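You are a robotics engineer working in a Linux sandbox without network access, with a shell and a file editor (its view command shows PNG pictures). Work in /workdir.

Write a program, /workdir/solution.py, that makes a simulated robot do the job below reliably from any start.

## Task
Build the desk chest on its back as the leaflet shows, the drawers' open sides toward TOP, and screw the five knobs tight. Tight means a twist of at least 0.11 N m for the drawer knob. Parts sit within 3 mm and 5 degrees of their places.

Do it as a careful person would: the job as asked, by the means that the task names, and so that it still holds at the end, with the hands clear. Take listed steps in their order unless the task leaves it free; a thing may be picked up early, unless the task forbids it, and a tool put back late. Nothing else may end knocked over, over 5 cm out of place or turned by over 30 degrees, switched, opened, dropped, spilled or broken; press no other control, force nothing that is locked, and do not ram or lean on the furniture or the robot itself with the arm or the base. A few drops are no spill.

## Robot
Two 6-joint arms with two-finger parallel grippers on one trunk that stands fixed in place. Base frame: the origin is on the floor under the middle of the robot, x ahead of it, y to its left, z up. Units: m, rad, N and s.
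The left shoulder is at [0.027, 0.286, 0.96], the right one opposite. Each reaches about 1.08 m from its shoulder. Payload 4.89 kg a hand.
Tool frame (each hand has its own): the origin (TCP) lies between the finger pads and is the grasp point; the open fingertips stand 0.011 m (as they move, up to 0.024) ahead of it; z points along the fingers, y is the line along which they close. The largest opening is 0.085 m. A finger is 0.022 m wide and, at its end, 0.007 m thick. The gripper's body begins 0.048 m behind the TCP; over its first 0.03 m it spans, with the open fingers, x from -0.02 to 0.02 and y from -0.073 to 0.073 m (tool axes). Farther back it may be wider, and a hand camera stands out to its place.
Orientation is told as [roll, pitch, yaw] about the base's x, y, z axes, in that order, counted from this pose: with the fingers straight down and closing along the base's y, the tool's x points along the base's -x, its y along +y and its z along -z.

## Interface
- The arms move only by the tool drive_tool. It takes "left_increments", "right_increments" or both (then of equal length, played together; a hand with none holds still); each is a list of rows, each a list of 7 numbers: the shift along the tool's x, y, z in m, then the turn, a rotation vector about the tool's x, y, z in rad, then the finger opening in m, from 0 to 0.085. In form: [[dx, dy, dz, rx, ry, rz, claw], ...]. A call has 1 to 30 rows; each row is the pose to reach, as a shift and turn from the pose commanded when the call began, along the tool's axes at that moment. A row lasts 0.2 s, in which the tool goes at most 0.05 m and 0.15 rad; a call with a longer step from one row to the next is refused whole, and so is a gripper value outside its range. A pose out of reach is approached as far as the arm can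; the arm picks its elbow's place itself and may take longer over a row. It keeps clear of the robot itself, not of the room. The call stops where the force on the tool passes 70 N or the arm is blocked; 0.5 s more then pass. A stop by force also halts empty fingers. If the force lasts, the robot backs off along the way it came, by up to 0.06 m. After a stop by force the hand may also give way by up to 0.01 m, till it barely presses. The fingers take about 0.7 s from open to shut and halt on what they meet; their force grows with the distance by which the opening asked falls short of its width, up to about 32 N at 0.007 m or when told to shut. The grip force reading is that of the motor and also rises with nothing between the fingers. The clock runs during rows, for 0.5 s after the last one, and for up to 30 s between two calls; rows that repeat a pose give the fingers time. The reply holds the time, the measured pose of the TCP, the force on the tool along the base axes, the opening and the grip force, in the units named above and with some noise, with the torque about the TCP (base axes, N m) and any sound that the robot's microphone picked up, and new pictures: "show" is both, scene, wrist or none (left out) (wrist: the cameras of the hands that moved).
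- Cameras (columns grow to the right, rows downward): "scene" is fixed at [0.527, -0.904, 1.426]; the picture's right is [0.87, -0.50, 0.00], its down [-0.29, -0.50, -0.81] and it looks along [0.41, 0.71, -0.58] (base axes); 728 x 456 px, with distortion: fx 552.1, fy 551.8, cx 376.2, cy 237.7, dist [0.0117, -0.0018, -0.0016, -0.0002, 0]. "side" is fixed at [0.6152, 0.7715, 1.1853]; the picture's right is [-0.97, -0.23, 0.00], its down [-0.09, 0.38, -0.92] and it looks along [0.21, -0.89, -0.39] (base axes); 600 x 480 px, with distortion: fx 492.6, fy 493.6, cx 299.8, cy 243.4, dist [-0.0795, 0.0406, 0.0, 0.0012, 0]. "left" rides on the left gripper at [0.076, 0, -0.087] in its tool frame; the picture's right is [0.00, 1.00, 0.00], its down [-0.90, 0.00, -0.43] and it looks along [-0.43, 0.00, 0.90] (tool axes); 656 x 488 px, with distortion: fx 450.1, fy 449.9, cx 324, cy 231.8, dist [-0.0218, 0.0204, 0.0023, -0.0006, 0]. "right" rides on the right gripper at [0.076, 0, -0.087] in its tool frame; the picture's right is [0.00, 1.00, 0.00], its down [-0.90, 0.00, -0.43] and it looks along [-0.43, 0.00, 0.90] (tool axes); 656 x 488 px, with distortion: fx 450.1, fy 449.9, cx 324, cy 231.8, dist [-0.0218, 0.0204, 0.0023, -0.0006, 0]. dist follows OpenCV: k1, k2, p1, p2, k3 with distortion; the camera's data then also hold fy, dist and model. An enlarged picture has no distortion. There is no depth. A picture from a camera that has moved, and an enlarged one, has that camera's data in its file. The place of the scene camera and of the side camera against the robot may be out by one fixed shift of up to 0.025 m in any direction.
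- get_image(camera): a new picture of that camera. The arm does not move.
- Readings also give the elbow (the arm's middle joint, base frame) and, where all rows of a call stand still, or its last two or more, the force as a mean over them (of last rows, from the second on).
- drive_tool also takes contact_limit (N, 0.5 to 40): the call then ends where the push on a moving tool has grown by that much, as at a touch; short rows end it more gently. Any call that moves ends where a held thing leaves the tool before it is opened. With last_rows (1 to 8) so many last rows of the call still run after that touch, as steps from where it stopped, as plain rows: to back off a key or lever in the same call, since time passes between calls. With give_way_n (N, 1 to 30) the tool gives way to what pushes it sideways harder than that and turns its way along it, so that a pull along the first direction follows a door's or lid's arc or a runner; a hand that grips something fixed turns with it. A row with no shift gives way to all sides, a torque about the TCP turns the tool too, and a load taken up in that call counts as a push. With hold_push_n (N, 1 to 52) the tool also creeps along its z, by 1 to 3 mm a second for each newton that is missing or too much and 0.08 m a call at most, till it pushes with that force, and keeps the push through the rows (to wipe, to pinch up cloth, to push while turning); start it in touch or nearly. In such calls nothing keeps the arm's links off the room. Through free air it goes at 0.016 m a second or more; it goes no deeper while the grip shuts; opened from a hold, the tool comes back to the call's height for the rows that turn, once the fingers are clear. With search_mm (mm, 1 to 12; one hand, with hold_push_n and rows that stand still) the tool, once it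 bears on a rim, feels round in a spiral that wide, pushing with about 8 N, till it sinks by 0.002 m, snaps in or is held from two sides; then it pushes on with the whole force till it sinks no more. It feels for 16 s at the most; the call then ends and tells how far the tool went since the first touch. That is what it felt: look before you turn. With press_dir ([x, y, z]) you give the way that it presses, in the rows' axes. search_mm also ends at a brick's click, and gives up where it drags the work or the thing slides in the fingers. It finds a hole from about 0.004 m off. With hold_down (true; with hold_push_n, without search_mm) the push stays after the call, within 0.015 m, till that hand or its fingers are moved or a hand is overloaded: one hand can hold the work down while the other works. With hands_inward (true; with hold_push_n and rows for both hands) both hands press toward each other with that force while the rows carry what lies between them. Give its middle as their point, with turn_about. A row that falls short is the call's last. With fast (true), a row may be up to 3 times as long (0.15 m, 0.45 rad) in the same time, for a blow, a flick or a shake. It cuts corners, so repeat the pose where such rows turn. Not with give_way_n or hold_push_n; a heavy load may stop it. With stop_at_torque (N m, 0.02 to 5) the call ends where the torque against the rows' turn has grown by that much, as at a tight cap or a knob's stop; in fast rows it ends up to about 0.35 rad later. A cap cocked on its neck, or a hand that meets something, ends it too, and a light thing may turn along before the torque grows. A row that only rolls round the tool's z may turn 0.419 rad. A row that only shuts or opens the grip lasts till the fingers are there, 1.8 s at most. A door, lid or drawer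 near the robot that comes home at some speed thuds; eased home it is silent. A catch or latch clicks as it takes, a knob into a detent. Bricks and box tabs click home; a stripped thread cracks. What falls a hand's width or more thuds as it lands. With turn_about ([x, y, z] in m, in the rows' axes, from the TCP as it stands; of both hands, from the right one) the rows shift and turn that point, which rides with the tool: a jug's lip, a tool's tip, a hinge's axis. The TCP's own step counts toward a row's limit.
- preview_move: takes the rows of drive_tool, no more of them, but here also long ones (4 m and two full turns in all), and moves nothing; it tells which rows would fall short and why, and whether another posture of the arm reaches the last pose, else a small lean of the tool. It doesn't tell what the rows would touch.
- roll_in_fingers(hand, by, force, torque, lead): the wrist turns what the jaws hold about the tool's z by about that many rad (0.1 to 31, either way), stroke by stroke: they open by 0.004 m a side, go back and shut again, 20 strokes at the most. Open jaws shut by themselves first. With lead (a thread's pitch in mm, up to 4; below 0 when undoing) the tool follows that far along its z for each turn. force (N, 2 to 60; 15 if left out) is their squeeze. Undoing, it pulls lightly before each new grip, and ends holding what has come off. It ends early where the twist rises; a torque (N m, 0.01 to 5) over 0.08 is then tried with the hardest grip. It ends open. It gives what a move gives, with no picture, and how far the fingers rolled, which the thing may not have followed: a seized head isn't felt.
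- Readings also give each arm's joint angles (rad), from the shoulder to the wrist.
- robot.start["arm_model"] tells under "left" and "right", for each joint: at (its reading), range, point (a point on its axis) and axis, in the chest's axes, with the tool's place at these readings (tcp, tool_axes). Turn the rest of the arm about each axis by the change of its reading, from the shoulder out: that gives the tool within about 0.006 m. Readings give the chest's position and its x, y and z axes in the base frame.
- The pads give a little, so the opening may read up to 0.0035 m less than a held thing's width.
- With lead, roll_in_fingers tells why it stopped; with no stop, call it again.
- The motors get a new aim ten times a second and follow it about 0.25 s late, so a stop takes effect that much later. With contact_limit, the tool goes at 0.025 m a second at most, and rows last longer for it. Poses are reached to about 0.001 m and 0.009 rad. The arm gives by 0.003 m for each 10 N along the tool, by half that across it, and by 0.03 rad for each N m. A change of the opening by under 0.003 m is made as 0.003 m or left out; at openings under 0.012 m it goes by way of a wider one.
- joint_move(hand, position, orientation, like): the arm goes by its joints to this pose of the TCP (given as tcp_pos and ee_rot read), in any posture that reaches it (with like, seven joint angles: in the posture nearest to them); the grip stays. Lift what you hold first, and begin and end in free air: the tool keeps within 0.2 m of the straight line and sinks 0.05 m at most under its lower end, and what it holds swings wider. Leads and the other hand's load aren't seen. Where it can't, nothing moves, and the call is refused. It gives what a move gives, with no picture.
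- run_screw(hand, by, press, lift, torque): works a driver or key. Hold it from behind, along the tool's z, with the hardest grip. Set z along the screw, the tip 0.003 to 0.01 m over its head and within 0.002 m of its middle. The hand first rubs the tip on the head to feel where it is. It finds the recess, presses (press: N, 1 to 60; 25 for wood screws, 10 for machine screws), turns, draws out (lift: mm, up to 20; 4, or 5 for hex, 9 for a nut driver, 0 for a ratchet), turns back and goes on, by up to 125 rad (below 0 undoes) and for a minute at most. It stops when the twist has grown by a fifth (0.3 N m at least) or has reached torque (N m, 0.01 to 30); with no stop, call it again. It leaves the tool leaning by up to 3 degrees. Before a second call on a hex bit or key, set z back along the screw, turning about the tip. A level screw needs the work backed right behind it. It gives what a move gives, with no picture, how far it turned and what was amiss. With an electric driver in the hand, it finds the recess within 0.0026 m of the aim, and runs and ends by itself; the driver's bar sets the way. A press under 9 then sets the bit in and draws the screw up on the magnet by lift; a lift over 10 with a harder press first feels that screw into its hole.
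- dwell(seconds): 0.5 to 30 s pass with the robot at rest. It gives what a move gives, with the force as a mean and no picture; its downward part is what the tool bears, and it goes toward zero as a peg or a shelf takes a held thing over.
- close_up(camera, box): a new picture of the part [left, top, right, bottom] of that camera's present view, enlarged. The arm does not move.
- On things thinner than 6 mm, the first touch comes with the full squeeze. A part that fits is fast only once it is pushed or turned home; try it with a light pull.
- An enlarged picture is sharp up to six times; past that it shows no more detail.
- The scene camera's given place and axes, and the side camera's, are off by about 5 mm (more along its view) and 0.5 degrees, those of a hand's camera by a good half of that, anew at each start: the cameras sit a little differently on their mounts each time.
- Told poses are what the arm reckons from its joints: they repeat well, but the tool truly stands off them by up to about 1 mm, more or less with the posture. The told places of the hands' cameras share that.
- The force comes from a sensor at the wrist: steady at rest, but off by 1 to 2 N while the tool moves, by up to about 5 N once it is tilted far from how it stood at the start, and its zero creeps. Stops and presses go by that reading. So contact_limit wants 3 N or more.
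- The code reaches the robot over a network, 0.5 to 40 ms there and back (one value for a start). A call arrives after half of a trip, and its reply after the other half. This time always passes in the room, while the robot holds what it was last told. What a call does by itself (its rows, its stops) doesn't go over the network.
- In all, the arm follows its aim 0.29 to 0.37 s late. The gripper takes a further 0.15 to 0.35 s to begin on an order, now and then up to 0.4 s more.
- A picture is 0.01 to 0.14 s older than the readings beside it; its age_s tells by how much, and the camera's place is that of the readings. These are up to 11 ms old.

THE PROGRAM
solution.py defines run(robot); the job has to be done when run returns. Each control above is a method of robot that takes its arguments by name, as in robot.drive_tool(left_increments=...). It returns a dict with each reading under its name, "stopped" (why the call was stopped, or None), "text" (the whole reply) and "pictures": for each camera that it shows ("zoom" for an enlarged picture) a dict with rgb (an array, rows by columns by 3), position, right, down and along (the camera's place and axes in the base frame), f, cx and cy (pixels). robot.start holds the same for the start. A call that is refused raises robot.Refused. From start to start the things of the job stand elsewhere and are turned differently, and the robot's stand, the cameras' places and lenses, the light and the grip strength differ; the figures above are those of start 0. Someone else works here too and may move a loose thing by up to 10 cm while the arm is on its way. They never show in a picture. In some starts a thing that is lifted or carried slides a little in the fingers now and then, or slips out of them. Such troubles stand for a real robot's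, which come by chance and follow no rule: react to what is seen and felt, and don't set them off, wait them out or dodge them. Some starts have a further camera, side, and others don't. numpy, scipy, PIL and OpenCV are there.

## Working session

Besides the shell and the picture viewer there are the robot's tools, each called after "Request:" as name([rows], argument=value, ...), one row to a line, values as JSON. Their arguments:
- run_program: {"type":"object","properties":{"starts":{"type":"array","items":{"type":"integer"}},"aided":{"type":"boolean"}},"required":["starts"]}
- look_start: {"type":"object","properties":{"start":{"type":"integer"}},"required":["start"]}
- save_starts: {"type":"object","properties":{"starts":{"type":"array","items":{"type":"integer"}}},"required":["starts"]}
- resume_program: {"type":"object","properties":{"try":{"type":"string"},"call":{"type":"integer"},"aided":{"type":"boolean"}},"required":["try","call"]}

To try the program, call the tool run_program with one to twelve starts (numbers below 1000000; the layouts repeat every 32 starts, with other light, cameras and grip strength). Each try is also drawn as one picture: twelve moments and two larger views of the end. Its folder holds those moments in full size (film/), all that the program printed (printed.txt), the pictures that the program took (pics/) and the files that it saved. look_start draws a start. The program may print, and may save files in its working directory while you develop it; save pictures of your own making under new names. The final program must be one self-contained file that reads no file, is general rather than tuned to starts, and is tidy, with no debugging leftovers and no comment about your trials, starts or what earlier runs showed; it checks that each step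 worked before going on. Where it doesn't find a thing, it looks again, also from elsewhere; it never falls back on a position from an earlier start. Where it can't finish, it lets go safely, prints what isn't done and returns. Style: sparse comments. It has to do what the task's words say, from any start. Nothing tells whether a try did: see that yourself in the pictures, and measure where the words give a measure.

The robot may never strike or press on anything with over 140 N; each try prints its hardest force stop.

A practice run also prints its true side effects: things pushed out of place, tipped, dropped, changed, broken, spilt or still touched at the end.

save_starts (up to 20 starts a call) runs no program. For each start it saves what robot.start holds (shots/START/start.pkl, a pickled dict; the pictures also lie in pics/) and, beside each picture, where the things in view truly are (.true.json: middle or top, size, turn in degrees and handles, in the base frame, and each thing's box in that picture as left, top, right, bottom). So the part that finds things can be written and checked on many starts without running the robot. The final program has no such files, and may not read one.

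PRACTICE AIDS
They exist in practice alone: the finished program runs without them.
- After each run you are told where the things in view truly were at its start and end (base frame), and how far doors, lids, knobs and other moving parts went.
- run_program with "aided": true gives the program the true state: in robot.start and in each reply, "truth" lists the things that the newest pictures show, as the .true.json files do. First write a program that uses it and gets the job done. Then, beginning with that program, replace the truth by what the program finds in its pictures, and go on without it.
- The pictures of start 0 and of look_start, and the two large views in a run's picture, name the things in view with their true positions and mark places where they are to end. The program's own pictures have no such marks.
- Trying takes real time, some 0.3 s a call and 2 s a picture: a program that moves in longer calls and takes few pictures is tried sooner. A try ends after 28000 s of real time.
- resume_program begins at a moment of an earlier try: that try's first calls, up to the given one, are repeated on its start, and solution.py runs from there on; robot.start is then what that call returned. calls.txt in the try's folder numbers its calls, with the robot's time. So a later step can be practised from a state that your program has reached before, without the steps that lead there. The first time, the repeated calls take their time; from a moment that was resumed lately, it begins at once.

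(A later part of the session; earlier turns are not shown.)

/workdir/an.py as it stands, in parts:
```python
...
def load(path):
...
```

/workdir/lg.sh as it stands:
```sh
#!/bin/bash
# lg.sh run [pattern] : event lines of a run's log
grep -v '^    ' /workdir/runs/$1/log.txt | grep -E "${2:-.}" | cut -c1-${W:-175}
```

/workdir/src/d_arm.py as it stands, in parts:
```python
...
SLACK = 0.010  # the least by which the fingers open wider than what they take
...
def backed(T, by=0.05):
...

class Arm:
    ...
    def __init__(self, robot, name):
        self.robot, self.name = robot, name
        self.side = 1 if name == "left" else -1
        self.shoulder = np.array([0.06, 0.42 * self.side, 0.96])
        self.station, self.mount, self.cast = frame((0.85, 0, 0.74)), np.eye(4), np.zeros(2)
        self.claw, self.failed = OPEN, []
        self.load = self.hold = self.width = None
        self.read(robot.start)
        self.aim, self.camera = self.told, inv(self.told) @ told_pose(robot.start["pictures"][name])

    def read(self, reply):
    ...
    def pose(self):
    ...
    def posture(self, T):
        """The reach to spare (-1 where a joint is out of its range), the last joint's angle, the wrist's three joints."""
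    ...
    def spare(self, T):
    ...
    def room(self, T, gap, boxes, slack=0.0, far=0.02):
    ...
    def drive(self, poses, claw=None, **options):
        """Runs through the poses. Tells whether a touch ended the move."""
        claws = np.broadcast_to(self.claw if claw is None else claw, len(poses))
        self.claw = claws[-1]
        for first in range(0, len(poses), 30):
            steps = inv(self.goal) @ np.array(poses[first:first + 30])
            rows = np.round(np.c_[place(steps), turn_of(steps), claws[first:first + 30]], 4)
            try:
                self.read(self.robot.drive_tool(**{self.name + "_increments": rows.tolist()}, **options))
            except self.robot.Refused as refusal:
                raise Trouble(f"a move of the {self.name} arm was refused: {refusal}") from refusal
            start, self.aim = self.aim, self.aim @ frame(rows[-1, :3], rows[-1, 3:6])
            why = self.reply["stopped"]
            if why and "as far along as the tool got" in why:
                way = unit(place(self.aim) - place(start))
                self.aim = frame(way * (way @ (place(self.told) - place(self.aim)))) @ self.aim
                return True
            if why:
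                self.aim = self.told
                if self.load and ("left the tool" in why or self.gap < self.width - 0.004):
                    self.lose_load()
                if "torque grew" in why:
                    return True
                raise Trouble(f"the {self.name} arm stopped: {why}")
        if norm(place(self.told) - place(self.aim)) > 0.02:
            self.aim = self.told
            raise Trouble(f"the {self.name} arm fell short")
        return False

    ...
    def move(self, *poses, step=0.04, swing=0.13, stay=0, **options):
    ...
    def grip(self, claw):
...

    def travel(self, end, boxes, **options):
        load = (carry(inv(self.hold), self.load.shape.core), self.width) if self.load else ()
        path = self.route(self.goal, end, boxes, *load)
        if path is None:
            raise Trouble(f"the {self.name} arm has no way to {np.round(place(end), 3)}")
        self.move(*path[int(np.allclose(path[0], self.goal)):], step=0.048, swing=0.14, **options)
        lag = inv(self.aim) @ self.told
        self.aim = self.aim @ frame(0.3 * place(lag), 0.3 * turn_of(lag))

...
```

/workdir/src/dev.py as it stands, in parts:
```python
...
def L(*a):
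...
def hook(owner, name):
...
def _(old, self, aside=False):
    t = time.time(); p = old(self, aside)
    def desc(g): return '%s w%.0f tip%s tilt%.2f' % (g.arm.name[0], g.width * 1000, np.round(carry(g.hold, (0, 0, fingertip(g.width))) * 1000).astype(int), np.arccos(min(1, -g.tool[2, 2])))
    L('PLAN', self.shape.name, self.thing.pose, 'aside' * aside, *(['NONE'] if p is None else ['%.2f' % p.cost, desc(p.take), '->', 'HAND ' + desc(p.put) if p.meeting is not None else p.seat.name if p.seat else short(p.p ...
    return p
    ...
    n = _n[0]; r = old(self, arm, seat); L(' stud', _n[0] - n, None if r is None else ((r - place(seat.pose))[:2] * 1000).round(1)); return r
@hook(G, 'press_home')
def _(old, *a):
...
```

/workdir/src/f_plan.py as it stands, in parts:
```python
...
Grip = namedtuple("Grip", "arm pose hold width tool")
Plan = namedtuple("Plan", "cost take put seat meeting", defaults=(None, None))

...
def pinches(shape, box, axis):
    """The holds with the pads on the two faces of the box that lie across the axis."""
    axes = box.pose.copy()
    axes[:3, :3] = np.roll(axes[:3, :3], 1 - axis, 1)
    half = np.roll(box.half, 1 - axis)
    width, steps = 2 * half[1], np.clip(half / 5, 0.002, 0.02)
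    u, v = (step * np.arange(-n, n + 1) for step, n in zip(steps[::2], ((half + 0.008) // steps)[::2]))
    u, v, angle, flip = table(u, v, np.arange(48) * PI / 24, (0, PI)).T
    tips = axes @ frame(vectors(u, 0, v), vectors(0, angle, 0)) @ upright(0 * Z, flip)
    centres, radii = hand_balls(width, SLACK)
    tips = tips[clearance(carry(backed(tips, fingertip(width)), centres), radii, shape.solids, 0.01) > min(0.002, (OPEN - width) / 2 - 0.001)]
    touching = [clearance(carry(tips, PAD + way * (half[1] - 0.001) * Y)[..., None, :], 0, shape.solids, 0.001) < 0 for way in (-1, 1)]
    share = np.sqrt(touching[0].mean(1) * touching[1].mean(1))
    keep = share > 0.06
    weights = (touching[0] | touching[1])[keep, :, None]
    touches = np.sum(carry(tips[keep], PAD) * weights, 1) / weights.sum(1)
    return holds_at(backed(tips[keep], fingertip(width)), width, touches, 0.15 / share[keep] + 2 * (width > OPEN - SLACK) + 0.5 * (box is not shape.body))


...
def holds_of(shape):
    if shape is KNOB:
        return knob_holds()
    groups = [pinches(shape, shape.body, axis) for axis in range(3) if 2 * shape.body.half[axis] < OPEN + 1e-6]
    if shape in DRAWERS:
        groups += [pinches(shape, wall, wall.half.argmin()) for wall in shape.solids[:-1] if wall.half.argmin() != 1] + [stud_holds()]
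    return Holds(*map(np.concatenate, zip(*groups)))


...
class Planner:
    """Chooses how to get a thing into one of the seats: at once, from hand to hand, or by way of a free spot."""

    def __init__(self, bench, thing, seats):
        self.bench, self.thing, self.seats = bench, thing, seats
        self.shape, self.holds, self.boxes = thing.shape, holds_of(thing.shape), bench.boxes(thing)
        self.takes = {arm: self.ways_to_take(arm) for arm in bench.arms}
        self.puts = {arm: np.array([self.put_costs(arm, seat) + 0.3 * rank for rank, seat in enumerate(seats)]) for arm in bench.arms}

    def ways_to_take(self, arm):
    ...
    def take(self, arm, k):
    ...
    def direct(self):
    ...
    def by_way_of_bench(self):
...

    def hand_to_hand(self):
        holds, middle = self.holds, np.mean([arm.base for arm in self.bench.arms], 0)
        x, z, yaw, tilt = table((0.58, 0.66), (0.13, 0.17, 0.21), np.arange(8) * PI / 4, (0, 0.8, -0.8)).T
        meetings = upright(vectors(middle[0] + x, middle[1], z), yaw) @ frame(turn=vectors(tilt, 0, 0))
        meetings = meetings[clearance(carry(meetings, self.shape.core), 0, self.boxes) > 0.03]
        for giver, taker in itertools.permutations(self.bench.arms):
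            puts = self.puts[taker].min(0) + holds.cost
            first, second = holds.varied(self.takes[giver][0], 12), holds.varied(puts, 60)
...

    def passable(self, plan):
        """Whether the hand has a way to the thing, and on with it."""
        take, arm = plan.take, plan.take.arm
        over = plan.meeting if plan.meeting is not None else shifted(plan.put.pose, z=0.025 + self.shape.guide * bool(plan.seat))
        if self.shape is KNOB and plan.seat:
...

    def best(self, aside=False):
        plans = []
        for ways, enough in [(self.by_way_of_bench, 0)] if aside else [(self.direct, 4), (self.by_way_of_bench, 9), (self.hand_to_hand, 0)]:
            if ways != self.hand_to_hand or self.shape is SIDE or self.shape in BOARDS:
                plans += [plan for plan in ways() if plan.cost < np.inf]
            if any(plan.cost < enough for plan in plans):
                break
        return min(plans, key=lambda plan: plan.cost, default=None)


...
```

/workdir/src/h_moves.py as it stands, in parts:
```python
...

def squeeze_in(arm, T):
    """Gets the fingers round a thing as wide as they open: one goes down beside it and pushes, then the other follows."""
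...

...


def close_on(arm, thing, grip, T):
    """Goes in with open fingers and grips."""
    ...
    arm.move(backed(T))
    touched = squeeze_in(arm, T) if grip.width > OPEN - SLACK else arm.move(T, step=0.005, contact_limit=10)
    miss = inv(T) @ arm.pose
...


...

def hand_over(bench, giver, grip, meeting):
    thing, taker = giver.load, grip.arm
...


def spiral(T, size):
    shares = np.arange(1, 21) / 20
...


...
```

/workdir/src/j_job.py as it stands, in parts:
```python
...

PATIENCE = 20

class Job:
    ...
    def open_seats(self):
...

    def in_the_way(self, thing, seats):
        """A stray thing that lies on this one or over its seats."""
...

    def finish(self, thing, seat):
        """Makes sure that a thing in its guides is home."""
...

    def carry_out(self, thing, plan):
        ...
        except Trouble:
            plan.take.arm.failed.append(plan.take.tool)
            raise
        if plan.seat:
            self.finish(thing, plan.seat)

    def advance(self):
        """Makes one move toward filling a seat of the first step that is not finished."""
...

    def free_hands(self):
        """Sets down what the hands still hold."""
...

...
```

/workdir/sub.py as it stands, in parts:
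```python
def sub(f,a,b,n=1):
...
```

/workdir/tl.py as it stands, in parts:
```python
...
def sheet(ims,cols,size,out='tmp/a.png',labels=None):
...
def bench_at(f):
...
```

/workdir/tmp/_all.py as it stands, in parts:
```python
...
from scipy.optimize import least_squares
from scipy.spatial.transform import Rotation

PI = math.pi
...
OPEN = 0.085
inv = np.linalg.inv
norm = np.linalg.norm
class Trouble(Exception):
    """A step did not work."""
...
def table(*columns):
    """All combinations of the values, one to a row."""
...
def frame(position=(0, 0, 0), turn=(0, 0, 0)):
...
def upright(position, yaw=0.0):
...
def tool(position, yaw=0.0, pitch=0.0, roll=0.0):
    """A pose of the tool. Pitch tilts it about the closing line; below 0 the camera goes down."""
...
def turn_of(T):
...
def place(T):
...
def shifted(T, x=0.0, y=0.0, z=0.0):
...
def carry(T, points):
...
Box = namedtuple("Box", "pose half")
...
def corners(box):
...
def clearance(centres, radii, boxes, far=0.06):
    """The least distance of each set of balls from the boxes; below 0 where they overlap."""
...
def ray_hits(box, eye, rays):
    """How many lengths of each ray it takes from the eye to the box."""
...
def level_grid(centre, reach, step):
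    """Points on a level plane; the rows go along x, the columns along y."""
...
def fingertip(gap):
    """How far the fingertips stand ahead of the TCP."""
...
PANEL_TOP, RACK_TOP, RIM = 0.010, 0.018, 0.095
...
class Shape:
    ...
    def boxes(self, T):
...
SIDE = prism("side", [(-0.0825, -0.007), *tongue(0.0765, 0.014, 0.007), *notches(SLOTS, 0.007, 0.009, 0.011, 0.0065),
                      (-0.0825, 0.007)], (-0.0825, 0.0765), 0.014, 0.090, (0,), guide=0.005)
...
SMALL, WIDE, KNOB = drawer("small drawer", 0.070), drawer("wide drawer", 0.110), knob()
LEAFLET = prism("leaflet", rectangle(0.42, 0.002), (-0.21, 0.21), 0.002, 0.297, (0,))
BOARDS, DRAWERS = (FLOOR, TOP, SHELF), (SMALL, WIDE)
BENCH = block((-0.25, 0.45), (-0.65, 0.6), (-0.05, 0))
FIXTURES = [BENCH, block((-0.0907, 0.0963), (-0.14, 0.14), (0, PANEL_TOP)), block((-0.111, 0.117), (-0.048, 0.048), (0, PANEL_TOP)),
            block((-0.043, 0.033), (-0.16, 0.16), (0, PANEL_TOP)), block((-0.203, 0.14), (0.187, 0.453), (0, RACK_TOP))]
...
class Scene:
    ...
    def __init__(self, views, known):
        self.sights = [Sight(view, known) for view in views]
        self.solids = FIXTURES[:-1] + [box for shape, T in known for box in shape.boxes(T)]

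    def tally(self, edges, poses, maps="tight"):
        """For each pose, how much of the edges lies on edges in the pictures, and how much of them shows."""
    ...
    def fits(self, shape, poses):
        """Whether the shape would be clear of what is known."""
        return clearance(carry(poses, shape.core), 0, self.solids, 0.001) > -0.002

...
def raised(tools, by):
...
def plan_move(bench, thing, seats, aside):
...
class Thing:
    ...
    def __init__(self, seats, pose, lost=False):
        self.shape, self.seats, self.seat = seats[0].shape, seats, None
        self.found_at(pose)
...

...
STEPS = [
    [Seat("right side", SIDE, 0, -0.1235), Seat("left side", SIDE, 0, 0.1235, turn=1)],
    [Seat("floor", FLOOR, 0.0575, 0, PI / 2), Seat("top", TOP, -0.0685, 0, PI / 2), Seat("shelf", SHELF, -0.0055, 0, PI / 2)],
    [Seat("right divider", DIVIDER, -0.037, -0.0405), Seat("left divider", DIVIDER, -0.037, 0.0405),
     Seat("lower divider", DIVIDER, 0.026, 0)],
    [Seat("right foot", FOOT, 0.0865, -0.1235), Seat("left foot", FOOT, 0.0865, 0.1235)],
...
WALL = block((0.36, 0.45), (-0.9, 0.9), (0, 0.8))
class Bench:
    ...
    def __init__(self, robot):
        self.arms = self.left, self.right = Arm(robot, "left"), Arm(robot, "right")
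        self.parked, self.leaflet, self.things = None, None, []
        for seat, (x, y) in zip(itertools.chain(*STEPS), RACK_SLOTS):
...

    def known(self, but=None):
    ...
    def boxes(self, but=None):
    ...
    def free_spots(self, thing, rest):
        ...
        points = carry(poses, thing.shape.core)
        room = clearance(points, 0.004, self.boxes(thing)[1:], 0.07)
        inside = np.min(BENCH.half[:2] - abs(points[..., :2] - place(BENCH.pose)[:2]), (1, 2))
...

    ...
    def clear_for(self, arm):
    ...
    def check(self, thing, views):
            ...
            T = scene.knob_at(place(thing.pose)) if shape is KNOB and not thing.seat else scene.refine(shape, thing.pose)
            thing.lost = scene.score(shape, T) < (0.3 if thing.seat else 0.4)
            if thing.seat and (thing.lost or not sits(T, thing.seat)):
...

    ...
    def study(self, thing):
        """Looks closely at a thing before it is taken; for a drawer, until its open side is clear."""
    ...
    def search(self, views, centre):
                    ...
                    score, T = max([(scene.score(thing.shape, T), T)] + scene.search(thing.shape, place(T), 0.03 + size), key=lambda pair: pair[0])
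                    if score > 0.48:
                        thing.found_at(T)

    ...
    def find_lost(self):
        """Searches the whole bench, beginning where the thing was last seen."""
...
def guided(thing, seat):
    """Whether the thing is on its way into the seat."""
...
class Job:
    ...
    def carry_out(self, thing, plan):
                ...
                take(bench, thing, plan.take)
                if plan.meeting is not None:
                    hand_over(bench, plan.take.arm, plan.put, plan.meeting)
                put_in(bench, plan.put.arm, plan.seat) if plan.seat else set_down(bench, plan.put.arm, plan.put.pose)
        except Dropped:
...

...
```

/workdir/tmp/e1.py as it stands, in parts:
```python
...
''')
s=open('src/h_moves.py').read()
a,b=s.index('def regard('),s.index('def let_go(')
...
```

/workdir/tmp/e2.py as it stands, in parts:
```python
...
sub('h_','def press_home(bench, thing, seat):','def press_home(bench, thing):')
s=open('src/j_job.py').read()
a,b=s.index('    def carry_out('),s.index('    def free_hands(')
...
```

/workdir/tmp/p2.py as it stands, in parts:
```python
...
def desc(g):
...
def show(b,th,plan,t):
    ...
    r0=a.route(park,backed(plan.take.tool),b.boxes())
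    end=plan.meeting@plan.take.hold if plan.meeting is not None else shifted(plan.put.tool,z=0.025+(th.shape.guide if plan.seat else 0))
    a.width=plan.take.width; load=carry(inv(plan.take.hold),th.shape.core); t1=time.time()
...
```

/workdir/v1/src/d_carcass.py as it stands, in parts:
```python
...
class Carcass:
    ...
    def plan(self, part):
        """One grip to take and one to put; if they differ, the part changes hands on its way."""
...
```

```bash
cd /workdir && cp -r src tmp/src_0830 && python3 - <<'E'
from sub import sub
import re
# plausibility of found poses
sub('c_','''        self.solids = FIXTURES[:-1] + [box for shape, T in known for box in shape.boxes(T)]
''','''        self.solids = FIXTURES[:-1] + [box for shape, T in known for box in shape.boxes(T)]
        self.flats = FIXTURES[-1:] + [Box(T, shape.body.half + 0.012) for shape, T in known if shape is LEAFLET]
''')
sub('c_','''        """Whether the shape would be clear of what is known."""
        return clearance(carry(poses, shape.core), 0, self.solids, 0.001) > -0.002''',
'''        """Whether the shape would be clear of what is known, and be neither a slot of the rack nor a drawing."""
        proud = clearance(place(poses)[..., None, :], shape.body.half.min(), self.flats, 0.001) > -0.004
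        return proud & (clearance(carry(poses, shape.core), 0, self.solids, 0.001) > -0.002)''')
sub('g_','''                    if score > 0.48:''','''                    if score > (0.44 if norm(place(T - thing.pose)[:2]) < 0.1 else 0.5):''')
sub('g_','''(0.3 if thing.seat else 0.4)''','''(0.3 if thing.seat else 0.37)''')
# no hand-over, no squeezing in
s=open('src/f_plan.py').read()
s=s[:s.index('    def hand_to_hand(self):')]+s[s.index('    def passable(self, plan):'):]
open('src/f_plan.py','w').write(s)
sub('f_','''"cost take put seat meeting", defaults=(None, None))''','''"cost take put seat", defaults=(None,))''')
sub('f_','''at once, from hand to hand, or by way of a free spot''','''at once, or by way of a free spot''')
sub('f_','''plan.meeting if plan.meeting is not None else shifted(''','''shifted(''')
sub('f_','''        plans = []
        for ways, enough in [(self.by_way_of_bench, 0)] if aside else [(self.direct, 4), (self.by_way_of_bench, 9), (self.hand_to_hand, 0)]:
            if ways != self.hand_to_hand or self.shape is SIDE or self.shape in BOARDS:
                plans += [plan for plan in ways() if plan.cost < np.inf]
            if any(plan.cost < enough for plan in plans):
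                break
        return min(plans, key=lambda plan: plan.cost, default=None)''','''        plans = [] if aside else list(self.direct())
        if not any(plan.cost < 4 for plan in plans):
            plans += self.by_way_of_bench()
        return min((plan for plan in plans if plan.cost < np.inf), key=lambda plan: plan.cost, default=None)''')
sub('f_','''> min(0.002, (OPEN - width) / 2 - 0.001)]''','''> 0.002]''')
sub('f_',''' + 2 * (width > OPEN - SLACK) + 0.5''',''' + 0.5''')
sub('f_','''< OPEN + 1e-6]''','''< OPEN - SLACK]''')
s=open('src/h_moves.py').read()
s=s[:s.index('def squeeze_in')]+s[s.index('def close_on'):]
s=s[:s.index('def hand_over')]+s[s.index('def spiral'):]
open('src/h_moves.py','w').write(s)
sub('h_','''squeeze_in(arm, T) if grip.width > OPEN - SLACK else ''','')
sub('j_','''                if plan.meeting is not None:
                    hand_over(bench, plan.take.arm, plan.put, plan.meeting)
''','')
sub('dev','''\'HAND \' + desc(p.put) if p.meeting is not None else ''','')
E
cat sub.py; cat tmp/p2.py; cat rs.sh; python3 - <<'E'
import pickle,glob,numpy as np
import json
for n in range(16):
    try: t=json.load(open(glob.glob(f'/workdir/shots/{n}/pics/*scene.true.json')[0]))
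    except Exception as e: print(n,e); continue
E
grep -h "^ADVANCE" runs/038_start{64,66,73,74}/log.txt | tr '\n' ';'
```

```text
def sub(f,a,b,n=1):
    f=f if '/' in f else [g for g in __import__('glob').glob('/workdir/src/'+f+'*.py')][0]
    s=open(f).read(); assert a in s,(f,a); assert n==0 or s.count(a)==1,('many',f,a); open(f,'w').write(s.replace(a,b))
exec(open('/workdir/tl.py').read())
import json
OS={0:(0.899,-0.1),4:(0.899,-0.1),5:(0.899,-0.05),6:(0.849,0),15:(0.849,0),9:(0.849,0.05)}
for k in (1,8,11,14): OS[k]=(0.849,-0.1)
for k in (2,3,7,10,12,13): OS[k]=(0.849,-0.05)
def setup(n,O=None):
    job=Job(FakeRobot(n)); b=job.bench; S=frame((*OS[n],0.74))
    for a in b.arms: a.station=S if O is None else frame((*O,0.74))
    d=json.load(open(glob.glob(f'/workdir/shots/{n}/pics/*scene.true.json')[0])); d=d if isinstance(d,list) else d['things']
    for t in d:
        sh={'small drawer':SMALL,'wide drawer':WIDE,'drawer knob':KNOB}.get(t['name'])
        if sh:
            th=next(x for x in b.things if x.lost and x.shape is sh); th.lost=False; th.sure=True
            th.pose=upright((*(np.array(t['centre'][:2])-OS[n]),sh.height/2),np.radians(t['yaw']))
    b.leaflet=upright((0.17,0.1,0))@frame(turn=0.52*Y)@upright(LEAFLET.body.half*Z,PI/2)
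    return job,b
def desc(g):
    z=g.hold[:3,2]; tip=carry(g.hold,(0,0,fingertip(g.width)))
    return '%s w%.0f tip%s tilt%.2f'%(g.arm.name[0],g.width*1000,np.round(tip*1000).astype(int),np.arccos(-g.tool[2,2]))
def show(b,th,plan,t):
    if plan is None: print('   NO PLAN',th.shape.name); return
    a=plan.take.arm; boxes=b.boxes(th)
    park=tool(carry(inv(a.station),a.shoulder+(0.45,0.05*a.side,0.08)))
    r0=a.route(park,backed(plan.take.tool),b.boxes())
    end=plan.meeting@plan.take.hold if plan.meeting is not None else shifted(plan.put.tool,z=0.025+(th.shape.guide if plan.seat else 0))
    a.width=plan.take.width; load=carry(inv(plan.take.hold),th.shape.core); t1=time.time()
    r1=a.route(shifted(plan.take.tool,z=0.018),end,boxes,load,a.width)
    print('  %-13s %.2f %s %s'%(th.shape.name,plan.cost,desc(plan.take),'' if np.allclose(plan.take.tool,plan.take.pose@plan.take.hold) else 'LEAN %.2f'%norm(turn_of(plan.take.tool@inv(plan.take.pose@plan.take.hold)))),'->',('HAND '+desc(plan.put) if plan.meeting is not None else plan.seat.name if plan.seat else 'spot %s up%s'%(place(plan.put.pose).round(2),plan.put.pose[2,:3].round())), 'R',None if r0 is None else len(r0),None if r1 is None else (len(r1),round(carry(r1,load)[...,2].min(1).mean(),3)),'%.1f+%.1fs'%(t1-t,time.time()-t1))
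def play(job,b,steps):
    for step in steps:
        for _ in range(14):
            seats=[s for s in step if s in job.open_seats()]
            things=[t for t in b.things if not t.seat and not t.lost and set(t.seats)&set(seats)]
            if not things: break
            if step in STEPS[-2:]: things.sort(key=lambda t:norm(place(t.pose)[:2]))
            th=things[0]; t=time.time(); plan=Planner(b,th,[s for s in th.seats if s in seats][:1 if th.shape is KNOB else 5]).best(); show(b,th,plan,t)
            if plan is None: th.lost=True; continue
            th.pose=plan.put.pose; th.seat=plan.seat
if __name__=='__main__':
  for n in map(int,sys.argv[1:]):
    print('layout',n,OS[n]); job,b=setup(n); play(job,b,STEPS)
#!/bin/bash
# rs.sh run:call ... : appends saved states to solution.py for resume_program
cd /workdir; python3 - "$@" <<'Q'
import sys,base64,re
for a in sys.argv[1:]:
    run,call=a.split(':')
    t=[float(re.search(r' t(\d+) ',l).group(1)) for l in open(f'runs/{run}/log.txt') if l.startswith(f'    {call} ')][0]
    open('solution.py','a').write('\nRESUME[%r] = %r\n'%(t,base64.b64encode(open(f'runs/{run}/state_{call}.pkl','rb').read())))
Q
ADVANCE call 49 open 20;ADVANCE call 88 open 20;ADVANCE call 129 open 19;ADVANCE call 162 open 18;ADVANCE call 180 open 18;ADVANCE call 225 open 19;ADVANCE call 243 open 19;ADVANCE call 262 open 19;ADVANCE call 281 open 19;ADVANCE call 300 open 19;ADVANCE call 319 open 19;ADVANCE call 49 open 20;ADVANCE call 82 open 19;ADVANCE call 165 open 19;ADVANCE call 182 open 19;ADVANCE call 199 open 19;ADVANCE call 216 open 19;ADVANCE call 233 open 19;ADVANCE call 250 open 19;ADVANCE call 267 open 19;ADVANCE call 49 open 20;ADVANCE call 90 open 20;ADVANCE call 124 open 19;ADVANCE call 143 open 19;ADVANCE call 162 open 19;ADVANCE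 call 181 open 19;ADVANCE call 200 open 19;ADVANCE call 219 open 19;ADVANCE call 238 open 19;ADVANCE call 257 open 19;ADVANCE call 49 open 20;ADVANCE call 80 open 19;ADVANCE call 110 open 18;ADVANCE call 143 open 17;ADVANCE call 175 open 16;ADVANCE call 211 open 16;ADVANCE call 230 open 16;ADVANCE call 249 open 16;ADVANCE call 268 open 16;ADVANCE call 287 open 16;ADVANCE call 306 open 16;ADVANCE call 325 open 16;
```

```bash
cd /workdir && grep -n "" runs/038_start75/log.txt | grep -B7 "did not get hold" | grep -v "^[0-9]*: check\|^--" | cut -c1-215 | grep -v "TROUBLE" | awk 'NR<=22'; W=150 ./lg.sh 038_start75 'study.* side' | tail -7; grep -n "" runs/038_start65/log.txt | grep -B5 "did not get hold" | cut -c1-215
```

```text
111:PLAN side T[-0.1344  0.2993  0.1068][ 0.13 -0.8  -0.15]  1.45 r w14 tip[-19   0 -18] tilt0.56 -> right side
112:    131 l t245 12 T[-0.3207  0.5497  0.2996][-0.37 -0.64 -1.  ] e [-0.2  0.3  0.1 -2.5 -1.7  0.7] F [ 1.3 -0.3 -0.9] M [ 0.   0.1 -0.1] b0.03 g 0.0852 m0.403 
113:    132 r t250 21 T[-0.1727  0.2956  0.1437][ 0.15 -0.54 -0.13] e [-0.  -0.4  0.1 -3.   0.7  0.2] F [-0.6  0.9  2.6] M [-0.17  0.13 -0.05] b0.01 g 0.0345 m0.143 
114: last look d[0.  0.3 0. ][ 2 -1  3]
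115:    134 r t251 1 T[-0.1724  0.2971  0.1439][ 0.15 -0.54 -0.13] e [ 0.3  0.7  0.3 -3.   0.7  3.9] F [-0.4  1.1  2.6] M [-0.19  0.15 -0.06] b0.01 g 0.0345 m0.142 
116:    135 r t253 10 T[-0.1523  0.2998  0.1186][ 0.14 -0.55 -0.13] e [-5.6 -1.8 17.4 -4.5 -7.2  1.8] F [-0.5  1.3  2.7] M [-0.23  0.06 -0.07] b-0.08 g 0.0345 m0.129 in row 9 (right hand): the force on the tool chan
117:    136 r t255 5 T[-0.1788  0.295   0.1607][ 0.15 -0.54 -0.13] e [ 3.1  0.4  2.  -2.5 -5.5  2.8] F [-0.7  1.   1.3] M [-0.17  0.03 -0.08] b0.02 g 0.0345 m0.146 
340:PLAN side T[-0.0618  0.3051  0.091 ][ 0.87 -1.01 -2.8 ]  1.76 l w14 tip[-3  0 18] tilt0.89 -> left side
341:    370 l t692 11 T[-0.0929  0.3363  0.1252][-0.67 -0.58  0.05] e [ 0.3  0.   0.4 -0.5 -2.   0.3] F [ 0.6 -0.3 -1.4] M [-0.06 -0.01  0.01] b0.01 g 0.0335 m0.343 
342: last look d[ 0. -0. -0.][0 0 0]
343:    372 l t693 1 T[-0.093   0.3361  0.1252][-0.67 -0.58  0.05] e [ 0.3 -0.1  0.4 -0.5 -2.  -0.4] F [ 0.5 -0.4 -1.3] M [-0.04 -0.01  0.03] b0.01 g 0.0335 m0.343 
344:    373 l t696 10 T[-0.073   0.315   0.1004][-0.66 -0.58  0.05] e [-5.7  7.4  7.3  7.  -0.   2. ] F [ 0.6  1.5 -0.2] M [0.16 0.04 0.05] b-0.08 g 0.0348 m0.318 in row 10 (left hand): the force on the tool changed
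345:    374 l t698 5 T[-0.0995  0.3427  0.1319][-0.67 -0.58  0.05] e [ 0.  -0.4 -0.4 -0.6 -2.  -0.4] F [ 1.2 -0.4 -1.2] M [-0.03  0.09 -0.04] b0.04 g 0.0335 m0.351 
373:PLAN side T[-0.0733  0.3013  0.086 ][ 0.77 -1.08 -2.79]  1.72 l w14 tip[-3  0  9] tilt0.89 -> left side
374:    402 l t751 11 T[-0.1068  0.3401  0.1256][-0.72 -0.51  0.06] e [-0.4 -0.3  0.   0.7  1.5 -3.2] F [ 0.9 -0.7 -0.9] M [ 0.    0.09 -0.02] b0.05 g 0.0341 m0.349 
375: last look d[-0.1  0.2 -0.1][2 2 2]
376:    404 l t752 1 T[-0.106   0.3408  0.1256][-0.72 -0.51  0.06] e [0.2 0.1 0.  0.7 1.5 0.3] F [ 0.7 -0.8 -0.6] M [ 0.01  0.07 -0.01] b0.03 g 0.0341 m0.349 
377:    405 l t755 10 T[-0.0858  0.3153  0.0987][-0.72 -0.51  0.06] e [-3.   5.5  4.8  6.   2.8  2.9] F [ 0.9  1.5 -2.2] M [0.04 0.01 0.03] b-0.03 g 0.0348 m0.324 in row 10 (left hand): the force on the tool changed
378:    406 l t757 5 T[-0.1103  0.3459  0.13  ][-0.72 -0.51  0.06] e [-0.3  0.3 -0.5  1.6  1.7  0.8] F [ 1.2 -1.1 -1.1] M [ 0.04  0.06 -0.02] b0.01 g 0.0341 m0.354 
418:PLAN side T[-0.082   0.2894  0.0591][ 0.01 -0.81 -3.  ]  1.00 l w14 tip[-3  0  0] tilt0.54 -> left side
419:    450 l t844 8 T[-0.0956  0.3256  0.1222][-0.52 -0.13  0.07] e [-0.1 -0.  -0.1  0.2  1.4  1.9] F [ 0.1  0.7 -0.7] M [-0.14  0.03 -0.  ] b0.02 g 0.0341 m0.257 
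420: last look d[ 0.   0.5 -0.3][0 1 1]
 check 085_study_l side ok s0.55 vis0.41 d[-1.7 -0.  -0.3][-12  -7   2] truth[ 1 -1  0] y90.0 t180
 check 163_study_l side ok s0.67 vis0.61 d[ 0.2  0.1 -0.5][0 5 5] truth[-2 -2 -1] y80.0 t129
 check 177_study_l side ok s0.69 vis0.61 d[0.  0.2 0. ][1 1 1] truth[-2 -1  0] y80.0 t129
 check 199_study_l side ok s0.68 vis0.52 d[-0.   0.2  0.1][ 4 -4  1] truth[-1  0  1] y92.0 t149
 check 209_study_l side ok s0.70 vis0.52 d[-0.2 -0.2 -0. ][ 4 -2  0] truth[-1 -1  1] y91.0 t149
 check 219_study_l side ok s0.64 vis0.57 d[-0.6  0.3 -0.5][ 2 -2  1] truth[-1 -1  1] y90.0 t152
 check 229_study_l side ok s0.70 vis0.51 d[-0.1  0.1  0.1][ 2 -4  1] truth[-1 -1  1] y91.0 t149
351:    392 r t715 17 T[-0.1559  0.124   0.1213][-0.05 -0.13 -0.79] e [-1.   0.4 -1.6 -5.  -3.3  2.4] F [-0.1 -0.4  0. ] M [ 0.03 -0.02  0.02] b-0.02 g 0.0480 m0.147 
352: last look d[ 0.1  0.3 -0. ][0 0 1]
353:    394 r t716 1 T[-0.1559  0.1238  0.1224][-0.05 -0.13 -0.79] e [-1.2 -0.  -0.5 -5.  -3.3  3. ] F [ 0.1 -0.1  0.1] M [-0.    0.01  0.  ] b-0.02 g 0.0480 m0.147 
354:    395 r t718 10 T[-0.1524  0.1217  0.0996][-0.06 -0.13 -0.79] e [-2.5  2.5 26.3 -7.1 -1.2  2.6] F [-0.5 -0.3  1.9] M [-0.03  0.03  0.  ] b-0.02 g 0.0484 m0.149 in row 8 (right hand): the force on the tool chan
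355:    396 r t720 5 T[-0.1581  0.1265  0.1489][-0.05 -0.13 -0.79] e [-0.8  0.2 -0.2 -5.1 -3.3  3. ] F [-0.   0.2 -0.9] M [-0.06 -0.01  0.  ] b-0.01 g 0.0480 m0.141 
356:TROUBLE the fingers did not get hold of a foot
```

```bash
cd /workdir && ls runs/038_start65/12[01]_*png runs/038_start75/*take*png | tr '\n' ' '; python3 -c "
from tl import *
fs=glob.glob('runs/038_start65/121_*png')+glob.glob('runs/038_start65/135_*png')+glob.glob('runs/038_start75/16[34]_*png')+glob.glob('runs/038_start75/200_*png')+glob.glob('runs/038_start75/199_*png')
sheet([cv2.imread(f) for f in fs],3,(480,357),labels=fs)"; grep -n "" runs/038_start65/log.txt | sed -n 340,350p | cut -c1-200
```

```text
runs/038_start65/120_study_l.png runs/038_start65/121_take_r.png runs/038_start75/026_take_r.png runs/038_start75/059_take_r.png runs/038_start75/077_take_r.png runs/038_start75/086_take_l.png runs/038_start75/164_take_l.png runs/038_start75/178_take_l.png runs/038_start75/200_take_l.png runs/038_start75/210_take_l.png runs/038_start75/220_take_l.png runs/038_start75/230_take_l.png 340:    382 l t693 2 T[-0.1573  0.1269  0.043 ][-0.25 -0.61 -0.76] e [-0.1 -0.3 -0.2  0.5  1.5 -0.4] F [ 0.7 -3.1 -0.8] M [0.35 0.06 0.14] b0.05 g 0.0279 m0.311 
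341:    383 l t694 6 T[-0.157   0.1266  0.0357][-0.25 -0.61 -0.76] e [ 0.2 -0.7  8.5  3.   1.8 -1.2] F [ 1.1 -2.9  0.1] M [0.27 0.03 0.1 ] b-0.12 g 0.0279 m0.309 in row 6 (left hand): the force on the
342:    384 l t696 1 T[-0.157   0.1266  0.0358][-0.25 -0.61 -0.76] e [ 0.3 -0.6  0.1  3.   1.8 -1.2] F [ 0.9 -3.  -1. ] M [0.3  0.03 0.13] b-0.00 g 0.0480 m0.309 
343:    385 l t698 5 T[-0.1787  0.1484  0.0752][-0.25 -0.61 -0.76] e [-0.1 -0.1 -0.4  2.2 -0.2 -0.6] F [ 0.5 -3.  -0.9] M [ 0.31 -0.01  0.15] b0.00 g 0.0480 m0.342 
344:    386 l t698 1 T[-0.1786  0.1484  0.0753][-0.25 -0.61 -0.76] e [-0.  -0.1 -0.3  3.   1.8 -1.2] F [ 0.5 -2.9 -1. ] M [ 0.29 -0.01  0.14] b0.01 g 0.0480 m0.342 
345:ADVANCE call 386 open 12
346:    387 l t702 15 T[-0.2054  0.0995  0.1937][ 0.04 -0.23  0.34] e [ 0.1  0.2  0.3  2.6 -0.  -1. ] F [ 0.3  0.  -1.3] M [0.04 0.02 0.  ] b0.01 g 0.0849 m0.207 
347:    389 l t705 12 T[-0.1757  0.139   0.2022][-0.01 -0.03 -0.66] e [ 0.3 -0.5 -0.4 -3.6 -1.2 -1.5] F [-0.3 -1.2 -0.5] M [ 0.18 -0.05  0.  ] b0.00 g 0.0849 m0.175 
348: check 120_study_l foot ok s0.72 vis0.61 d[-1.  -0.4 -0.6][ 3 -6 -4] truth[0 0 0] y45.0 t180
349:PLAN foot T[-0.1507  0.1197  0.0424][ 0.   -0.   -0.79]  0.88 r w28 tip[4 0 8] tilt0.13 -> right foot
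350:    391 l t711 15 T[-0.3206  0.5482  0.3012][-0.36 -0.63 -1.  ] e [ 0.1 -0.5  0.7  1.3  2.5  0.4] F [ 0.5 -4.2 -0.7] M [0.43 0.02 0.14] b0.02 g 0.0849 m0.402 
```

View /workdir/tmp/a.png

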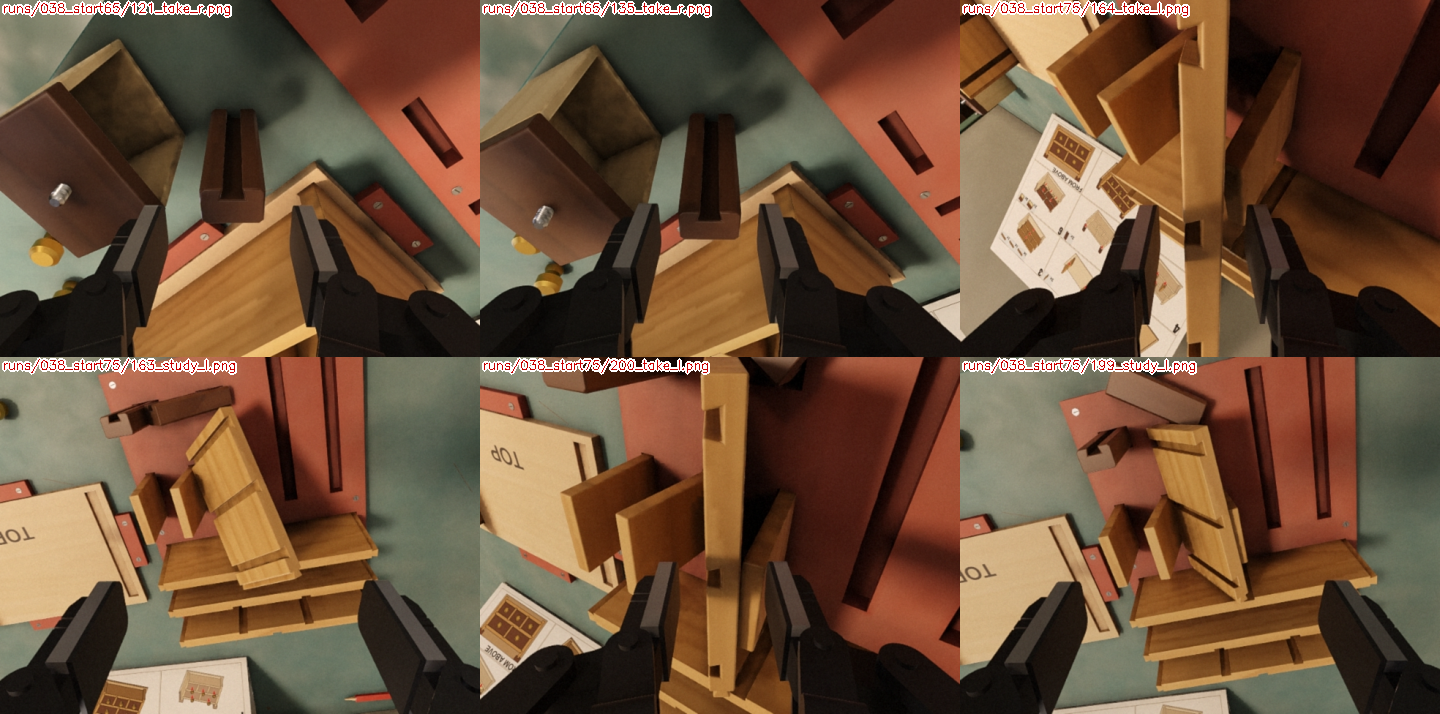

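```bash
cd /workdir && cat > src/i_drag.py <<'E'


# ---------------------------------------------------------------- dragging what can't be gripped

CELL, OVERHANG = 0.005, 0.028


def lie_of(thing):
    """The pose and half sizes of a thing's body, with z its most upright axis and x the longer of the others."""
    body = thing.pose @ thing.shape.body.pose
    up = abs(body[2, :3]).argmax()
    long = np.argmax(thing.shape.body.half * (np.arange(3) != up))
    x, z = body[:3, long], body[:3, up] * np.sign(body[2, up])
    lie = np.r_[np.c_[x, np.cross(z, x), z, place(body)], [[0, 0, 0, 1]]]
    return lie, thing.shape.body.half[[long, 3 - long - up, up]]


def relief(grid, boxes):
    """The height of the highest box over each point of the grid."""
    return np.max([np.maximum(100 - 100 * ray_hits(box, 100 * Z, grid - 100 * Z), 0) for box in boxes], 0).astype(np.float32)


def find_lane(bench, thing):
    """Poses that take a lying thing to open ground or, if it is too wide to grip, partly over the bench's front edge.

    The lane never goes up a step, and meets loose things only where it has to. None if there is no lane.
    """
    lie, half = lie_of(thing)
    heading, wide = math.atan2(lie[1, 0], lie[0, 0]), 2 * half[1] > OPEN - SLACK
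    extent = abs(upright(0 * Z, -heading) @ lie)[:2, :3] @ half
    grid = level_grid((corners(BENCH)[0, 0] + (half[1] - OVERHANG if wide else 0.05) + 0.22, lie[1, 3], 0), (0.36, 0.48), CELL)
    yaws = np.arange(-14, 15) * PI / 24 + (-heading) % (PI / 24)
    inner = np.s_[26:-26:2, 26:-26:2]

    def under(boxes, margin):
        heights, spots = relief(grid, boxes), level_grid(0 * Z, 0.17, CELL)
        masks = (np.all(abs(carry(upright(0 * Z, -heading - yaw), spots)[..., :2]) < extent + margin, -1) for yaw in yaws)
        return np.array([cv2.dilate(heights, np.uint8(mask))[inner] for mask in masks])

    fixed = FIXTURES + [WALL] + LEAFLET.boxes(bench.leaflet) + [box for other in bench.things if other.seat for box in other.shape.boxes(other.pose)]
    level, toll = under(fixed, -0.002), 1 + 100 * under(bench.boxes(thing), 0.012 if wide else 0.04)
    spots, nodes = grid[inner], np.arange(level.size).reshape(level.shape)
    if wide:
        goal = (under(fixed, 0.012) < 0.001) & (spots[..., 0] == spots[1, 0, 0]) & (abs(np.cos(heading + yaws)) < 0.01)[:, None, None]
    else:
        goal = (toll < 1.1) & (spots[..., 0] < 0)
    goal &= abs(spots[..., 1]) < 0.5
    moves = table(*[(-1, 0, 1)] * 3)
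    here = nodes[1:-1, 1:-1, 1:-1].reshape(-1, 1).repeat(len(moves), 1)
    there = here + moves @ nodes.strides // nodes.itemsize
    downhill = level.flat[there] < level.flat[here] + 0.002
    graph = csr_matrix(((toll.flat[there] * norm(moves, axis=1))[downhill], (here[downhill], there[downhill])), (nodes.size,) * 2)
    start = nodes[abs(yaws).argmin()].flat[norm(spots - place(lie), axis=-1).argmin()]
    costs, before = dijkstra(graph, indices=start, return_predecessors=True)
    way = [np.argmin(np.where(goal.ravel(), costs, np.inf))]
    while before[way[0]] >= 0:
        way.insert(0, before[way[0]])
    if len(way) < 2 or not goal.flat[way[-1]]:
        return None
    k, i, j = np.unravel_index(way, nodes.shape)
    return upright(spots[i, j], yaws[k]) @ shifted(thing.pose, *-place(lie)[:2])


def drag(bench, thing, lane):
    """Presses on the thing with both fingertips and draws it along the lane as far as a hand can. Tells whether one could."""
    (lie, half), boxes = lie_of(thing), bench.boxes(thing)
    gap = np.clip(2 * half[1] - 0.03, 0, 0.055)
    yaw, pitch = table(np.arange(24) * PI / 12, (0, -0.25, 0.25, -0.5, 0.5)).T
    tools = lie @ shifted(backed(tool(half[2] * Z, yaw, pitch), fingertip(gap)), z=0.011 * abs(np.sin(pitch)))
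    paths, options = (lane[:30] @ inv(thing.pose))[:, None] @ tools, []
    for arm in bench.arms:
        free = (arm.spare(paths) > 0.01) & (arm.room(paths, gap, boxes) > 0.002) & (arm.spare(raised(paths, 0.04)) > 0.01)
        counts = np.cumprod(free, 0).sum(0)
        k = np.argmax(counts - pitch ** 2 - 0.1 * abs(arm.posture(tools)[1]))
        options.append((counts[k], arm.spare(tools[k]), k, arm))
    count, _, k, arm = max(options, key=lambda option: option[:2])
    if count < 2:
        return False
    bench.clear_for(arm).travel(shifted(tools[k], z=0.03), bench.boxes(), claw=gap, stay=2)
    thing.lost = True
    if arm.move(shifted(tools[k], z=-0.012), step=0.004, contact_limit=6):
        path = shifted(paths[np.r_[0, :count, count - 1], k], z=arm.goal[2, 3] - tools[k, 2, 3])
        arm.drive(path[-30:], hold_push_n=10, press_dir=(-arm.goal[2, :3]).tolist())
        thing.pose = lane[count - 1]
    arm.move(shifted(arm.goal, z=0.04), step=0.015)
    bench.find_lost()
    return True
E
python3 - <<'E'
from sub import sub
sub('i_d','''(lane[:30] @''','''(lane[:28] @''')
sub('i_d','''path[-30:]''','''path''')
sub('a_','''from scipy.spatial''','''from scipy.sparse import csr_matrix
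from scipy.sparse.csgraph import dijkstra
from scipy.spatial''')
sub('d_','''        if norm(place(self.told) - place(self.aim)) > 0.02:
            self.aim = self.told
            raise Trouble(f"the {self.name} arm fell short")''','''        if "hold_push_n" in options:
            self.aim = self.told
        if norm(place(self.told) - place(self.aim)) > 0.02:
            self.aim, self.balks = self.told, self.balks + 1
            raise Trouble(f"the {self.name} arm fell short")''')
sub('d_','''        self.claw, self.failed = OPEN, []''','''        self.claw, self.failed, self.balks = OPEN, [], 0''')
sub('d_','''    def travel(self, end, boxes, **options):
''','''    def unwind(self):
        """Goes back by the joints to how the arm stood at the start."""
        start = {key: self.robot.start[f"{self.name}_{key}"] for key in ("tcp_pos", "ee_rot", "joint angles")}
        try:
            self.read(self.robot.joint_move(hand=self.name, position=start["tcp_pos"], orientation=start["ee_rot"], like=start["joint angles"]))
        except self.robot.Refused as refusal:
            raise Trouble(f"the {self.name} arm is stuck: {refusal}") from refusal
        finally:
            self.aim, self.balks = self.told, 0

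    def travel(self, end, boxes, **options):
        if self.balks >= 3 and not self.load:
            self.unwind()
''')
sub('d_','''        self.aim = self.aim @ frame(0.3 * place(lag), 0.3 * turn_of(lag))''','''        self.aim, self.balks = self.aim @ frame(0.3 * place(lag), 0.3 * turn_of(lag)), 0''')
sub('g_','''        self.parked, self.leaflet, self.things = None, None, []''','''        self.parked, self.leaflet, self.things, self.reserved = None, None, [], []''')
sub('g_','''self.boxes(thing)[1:], 0.07)''','''self.boxes(thing)[1:] + self.reserved, 0.07)''')
sub('g_','''        self.shape, self.seats, self.seat = seats[0].shape, seats, None''','''        self.shape, self.seats, self.seat, self.misses = seats[0].shape, seats, None, 0''')
s=open('src/j_job.py').read()
a,b=s.index('    def in_the_way'),s.index('    def finish')
s=s[:a]+'''    def in_the_way(self, thing, poses):
        """The highest stray thing that this one would meet at the poses."""
        points = carry(poses, thing.shape.core)
        strays = [other for other in self.bench.things if not (other is thing or other.seat or other.lost)]
        return next((other for other in sorted(strays, key=lambda other: -other.pose[2, 3])
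                     if clearance(points, 0, other.shape.boxes(other.pose)).min() < 0), None)

'''+s[b:]
a,b=s.index('    def advance'),s.index('    def free_hands')
s=s[:a]+'''    def drag_clear(self, thing, aside):
        """Drags a lying thing toward where it can be gripped, or takes something out of its lane. Tells whether it could."""
        lane = find_lane(self.bench, thing) if lie_of(thing)[1][2] < 0.03 else None
        if lane is None:
            return False
        stray = self.in_the_way(thing, np.concatenate([shifted(lane, z=-fall) for fall in (0, RACK_TOP)])[2:])
        if not stray:
            thing.misses = 0
            return drag(self.bench, thing, lane)
        self.bench.reserved = [Box(T @ thing.shape.body.pose, thing.shape.body.half + 0.012) for T in lane[::-3]]
        return not aside and self.shift(stray, stray.seats, True)

    def shift(self, thing, seats, aside=False):
        """Makes one move with the thing, toward one of the seats or just aside. Tells whether there was one."""
        self.focus = thing
        self.bench.study(thing)
        plan = plan_move(self.bench, thing, seats, aside)
        if (not plan or plan.cost + 3 * thing.misses > DEAR) and self.drag_clear(thing, aside):
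            return True
        if plan:
            self.carry_out(thing, plan)
        return bool(plan)

    def advance(self):
        """Makes one move toward filling a seat of the first step that is not finished."""
        self.bench.reserved, waiting = [], self.open_seats()
        seats = next(seats for step in STEPS if (seats := [seat for seat in step if seat in waiting]))
        things = [thing for thing in self.bench.things if not thing.seat and not thing.lost and set(thing.seats) & set(seats)]
        if seats[0].shape is KNOB or seats[0].shape in DRAWERS:
            things.sort(key=lambda thing: norm(place(thing.pose)[:2]))
        for thing in things:
            self.focus = thing
            own = [seat for seat in thing.seats if seat in seats]
            begun = [seat for seat in own if guided(thing, seat)]
            if begun and thing.shape is not KNOB:
                return self.finish(thing, begun[0])
            own = begun or own[:1 if thing.shape is KNOB else 5]
            over_seats = [shifted(seat.pose, z=np.arange(0, 0.1, 0.01)) for seat in own]
            stray = self.in_the_way(thing, np.concatenate(over_seats + [shifted(thing.pose, z=np.array([0.006, 0.015]))]))
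            if self.shift(stray, stray.seats, True) if stray else self.shift(thing, own):
                return
        raise Trouble(f"there is no way to get at the {seats[0].name}")

'''+s[b:]
open('src/j_job.py','w').write(s)
sub('j_','''            plan.take.arm.failed.append(plan.take.tool)
''','''            plan.take.arm.failed.append(plan.take.tool)
            thing.misses += 1
''')
sub('j_','PATIENCE = 20','PATIENCE, DEAR = 20, 11')
sub('dev','''@hook(G, 'press_home')''','''@hook(G, 'find_lane')
def _(old, bench, thing):
    t = time.time(); r = old(bench, thing); L(' LANE', *(['NONE'] if r is None else [len(r), r[0], r[-1]]), '%.0fs' % (time.time() - t)); return r
@hook(G, 'press_home')''')
E
cat > tmp/lane.py <<'E'
exec(open('/workdir/tl.py').read())
ims=[]
for f in sys.argv[1:]:
    job,b=bench_at(f)
    for th in b.things[:10]:
        if th.lost or th.seat or abs(th.pose[2,2])>0.9: continue
        t=time.time(); lane=find_lane(b,th); print(f,th.shape.name,place(th.pose),None if lane is None else (len(lane),place(lane[-1])),time.time()-t)
        g=level_grid((0,0.05,0),(0.3,0.55),0.002); im=cv2.cvtColor(np.uint8(np.clip(relief(g,b.boxes(th)),0,0.1)**0.5*700),cv2.COLOR_GRAY2BGR)
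        if lane is not None:
            for T in lane[::-3]:
                c=corners(th.shape.boxes(T)[0]); px=np.int32(((c-g[0,0])[:,1::-1])/0.002); cv2.polylines(im,[cv2.convexHull(px)],True,(0,200,255))
            stray=job.in_the_way(th,np.concatenate([shifted(lane, z=-fall) for fall in (0, RACK_TOP)])[2:]); print('  stray',stray and (stray.shape.name,place(stray.pose)))
        ims.append(im[::-1,::-1].copy())
sheet(ims,2,(551,301))
E
python3 tmp/lane.py runs/038_start64/state_225.pkl runs/038_start73/state_124.pkl runs/038_start74/state_211.pkl runs/038_start66/051_rev_l.pkl
```

```text
runs/038_start64/state_225.pkl side [0.0022 0.1562 0.0301] (30, array([-0.233 ,  0.0932,  0.0301])) 0.3958144187927246
  stray None
runs/038_start73/state_124.pkl side [ 0.0007 -0.1564  0.0151] (29, array([-0.233 , -0.2034,  0.0151])) 0.3395860195159912
  stray ('knob', array([-0.206 , -0.1269,  0.0116]))
runs/038_start74/state_211.pkl shelf [0.1352 0.2094 0.0221] (74, array([-0.2355,  0.0594,  0.0221])) 0.40541505813598633
  stray None
```

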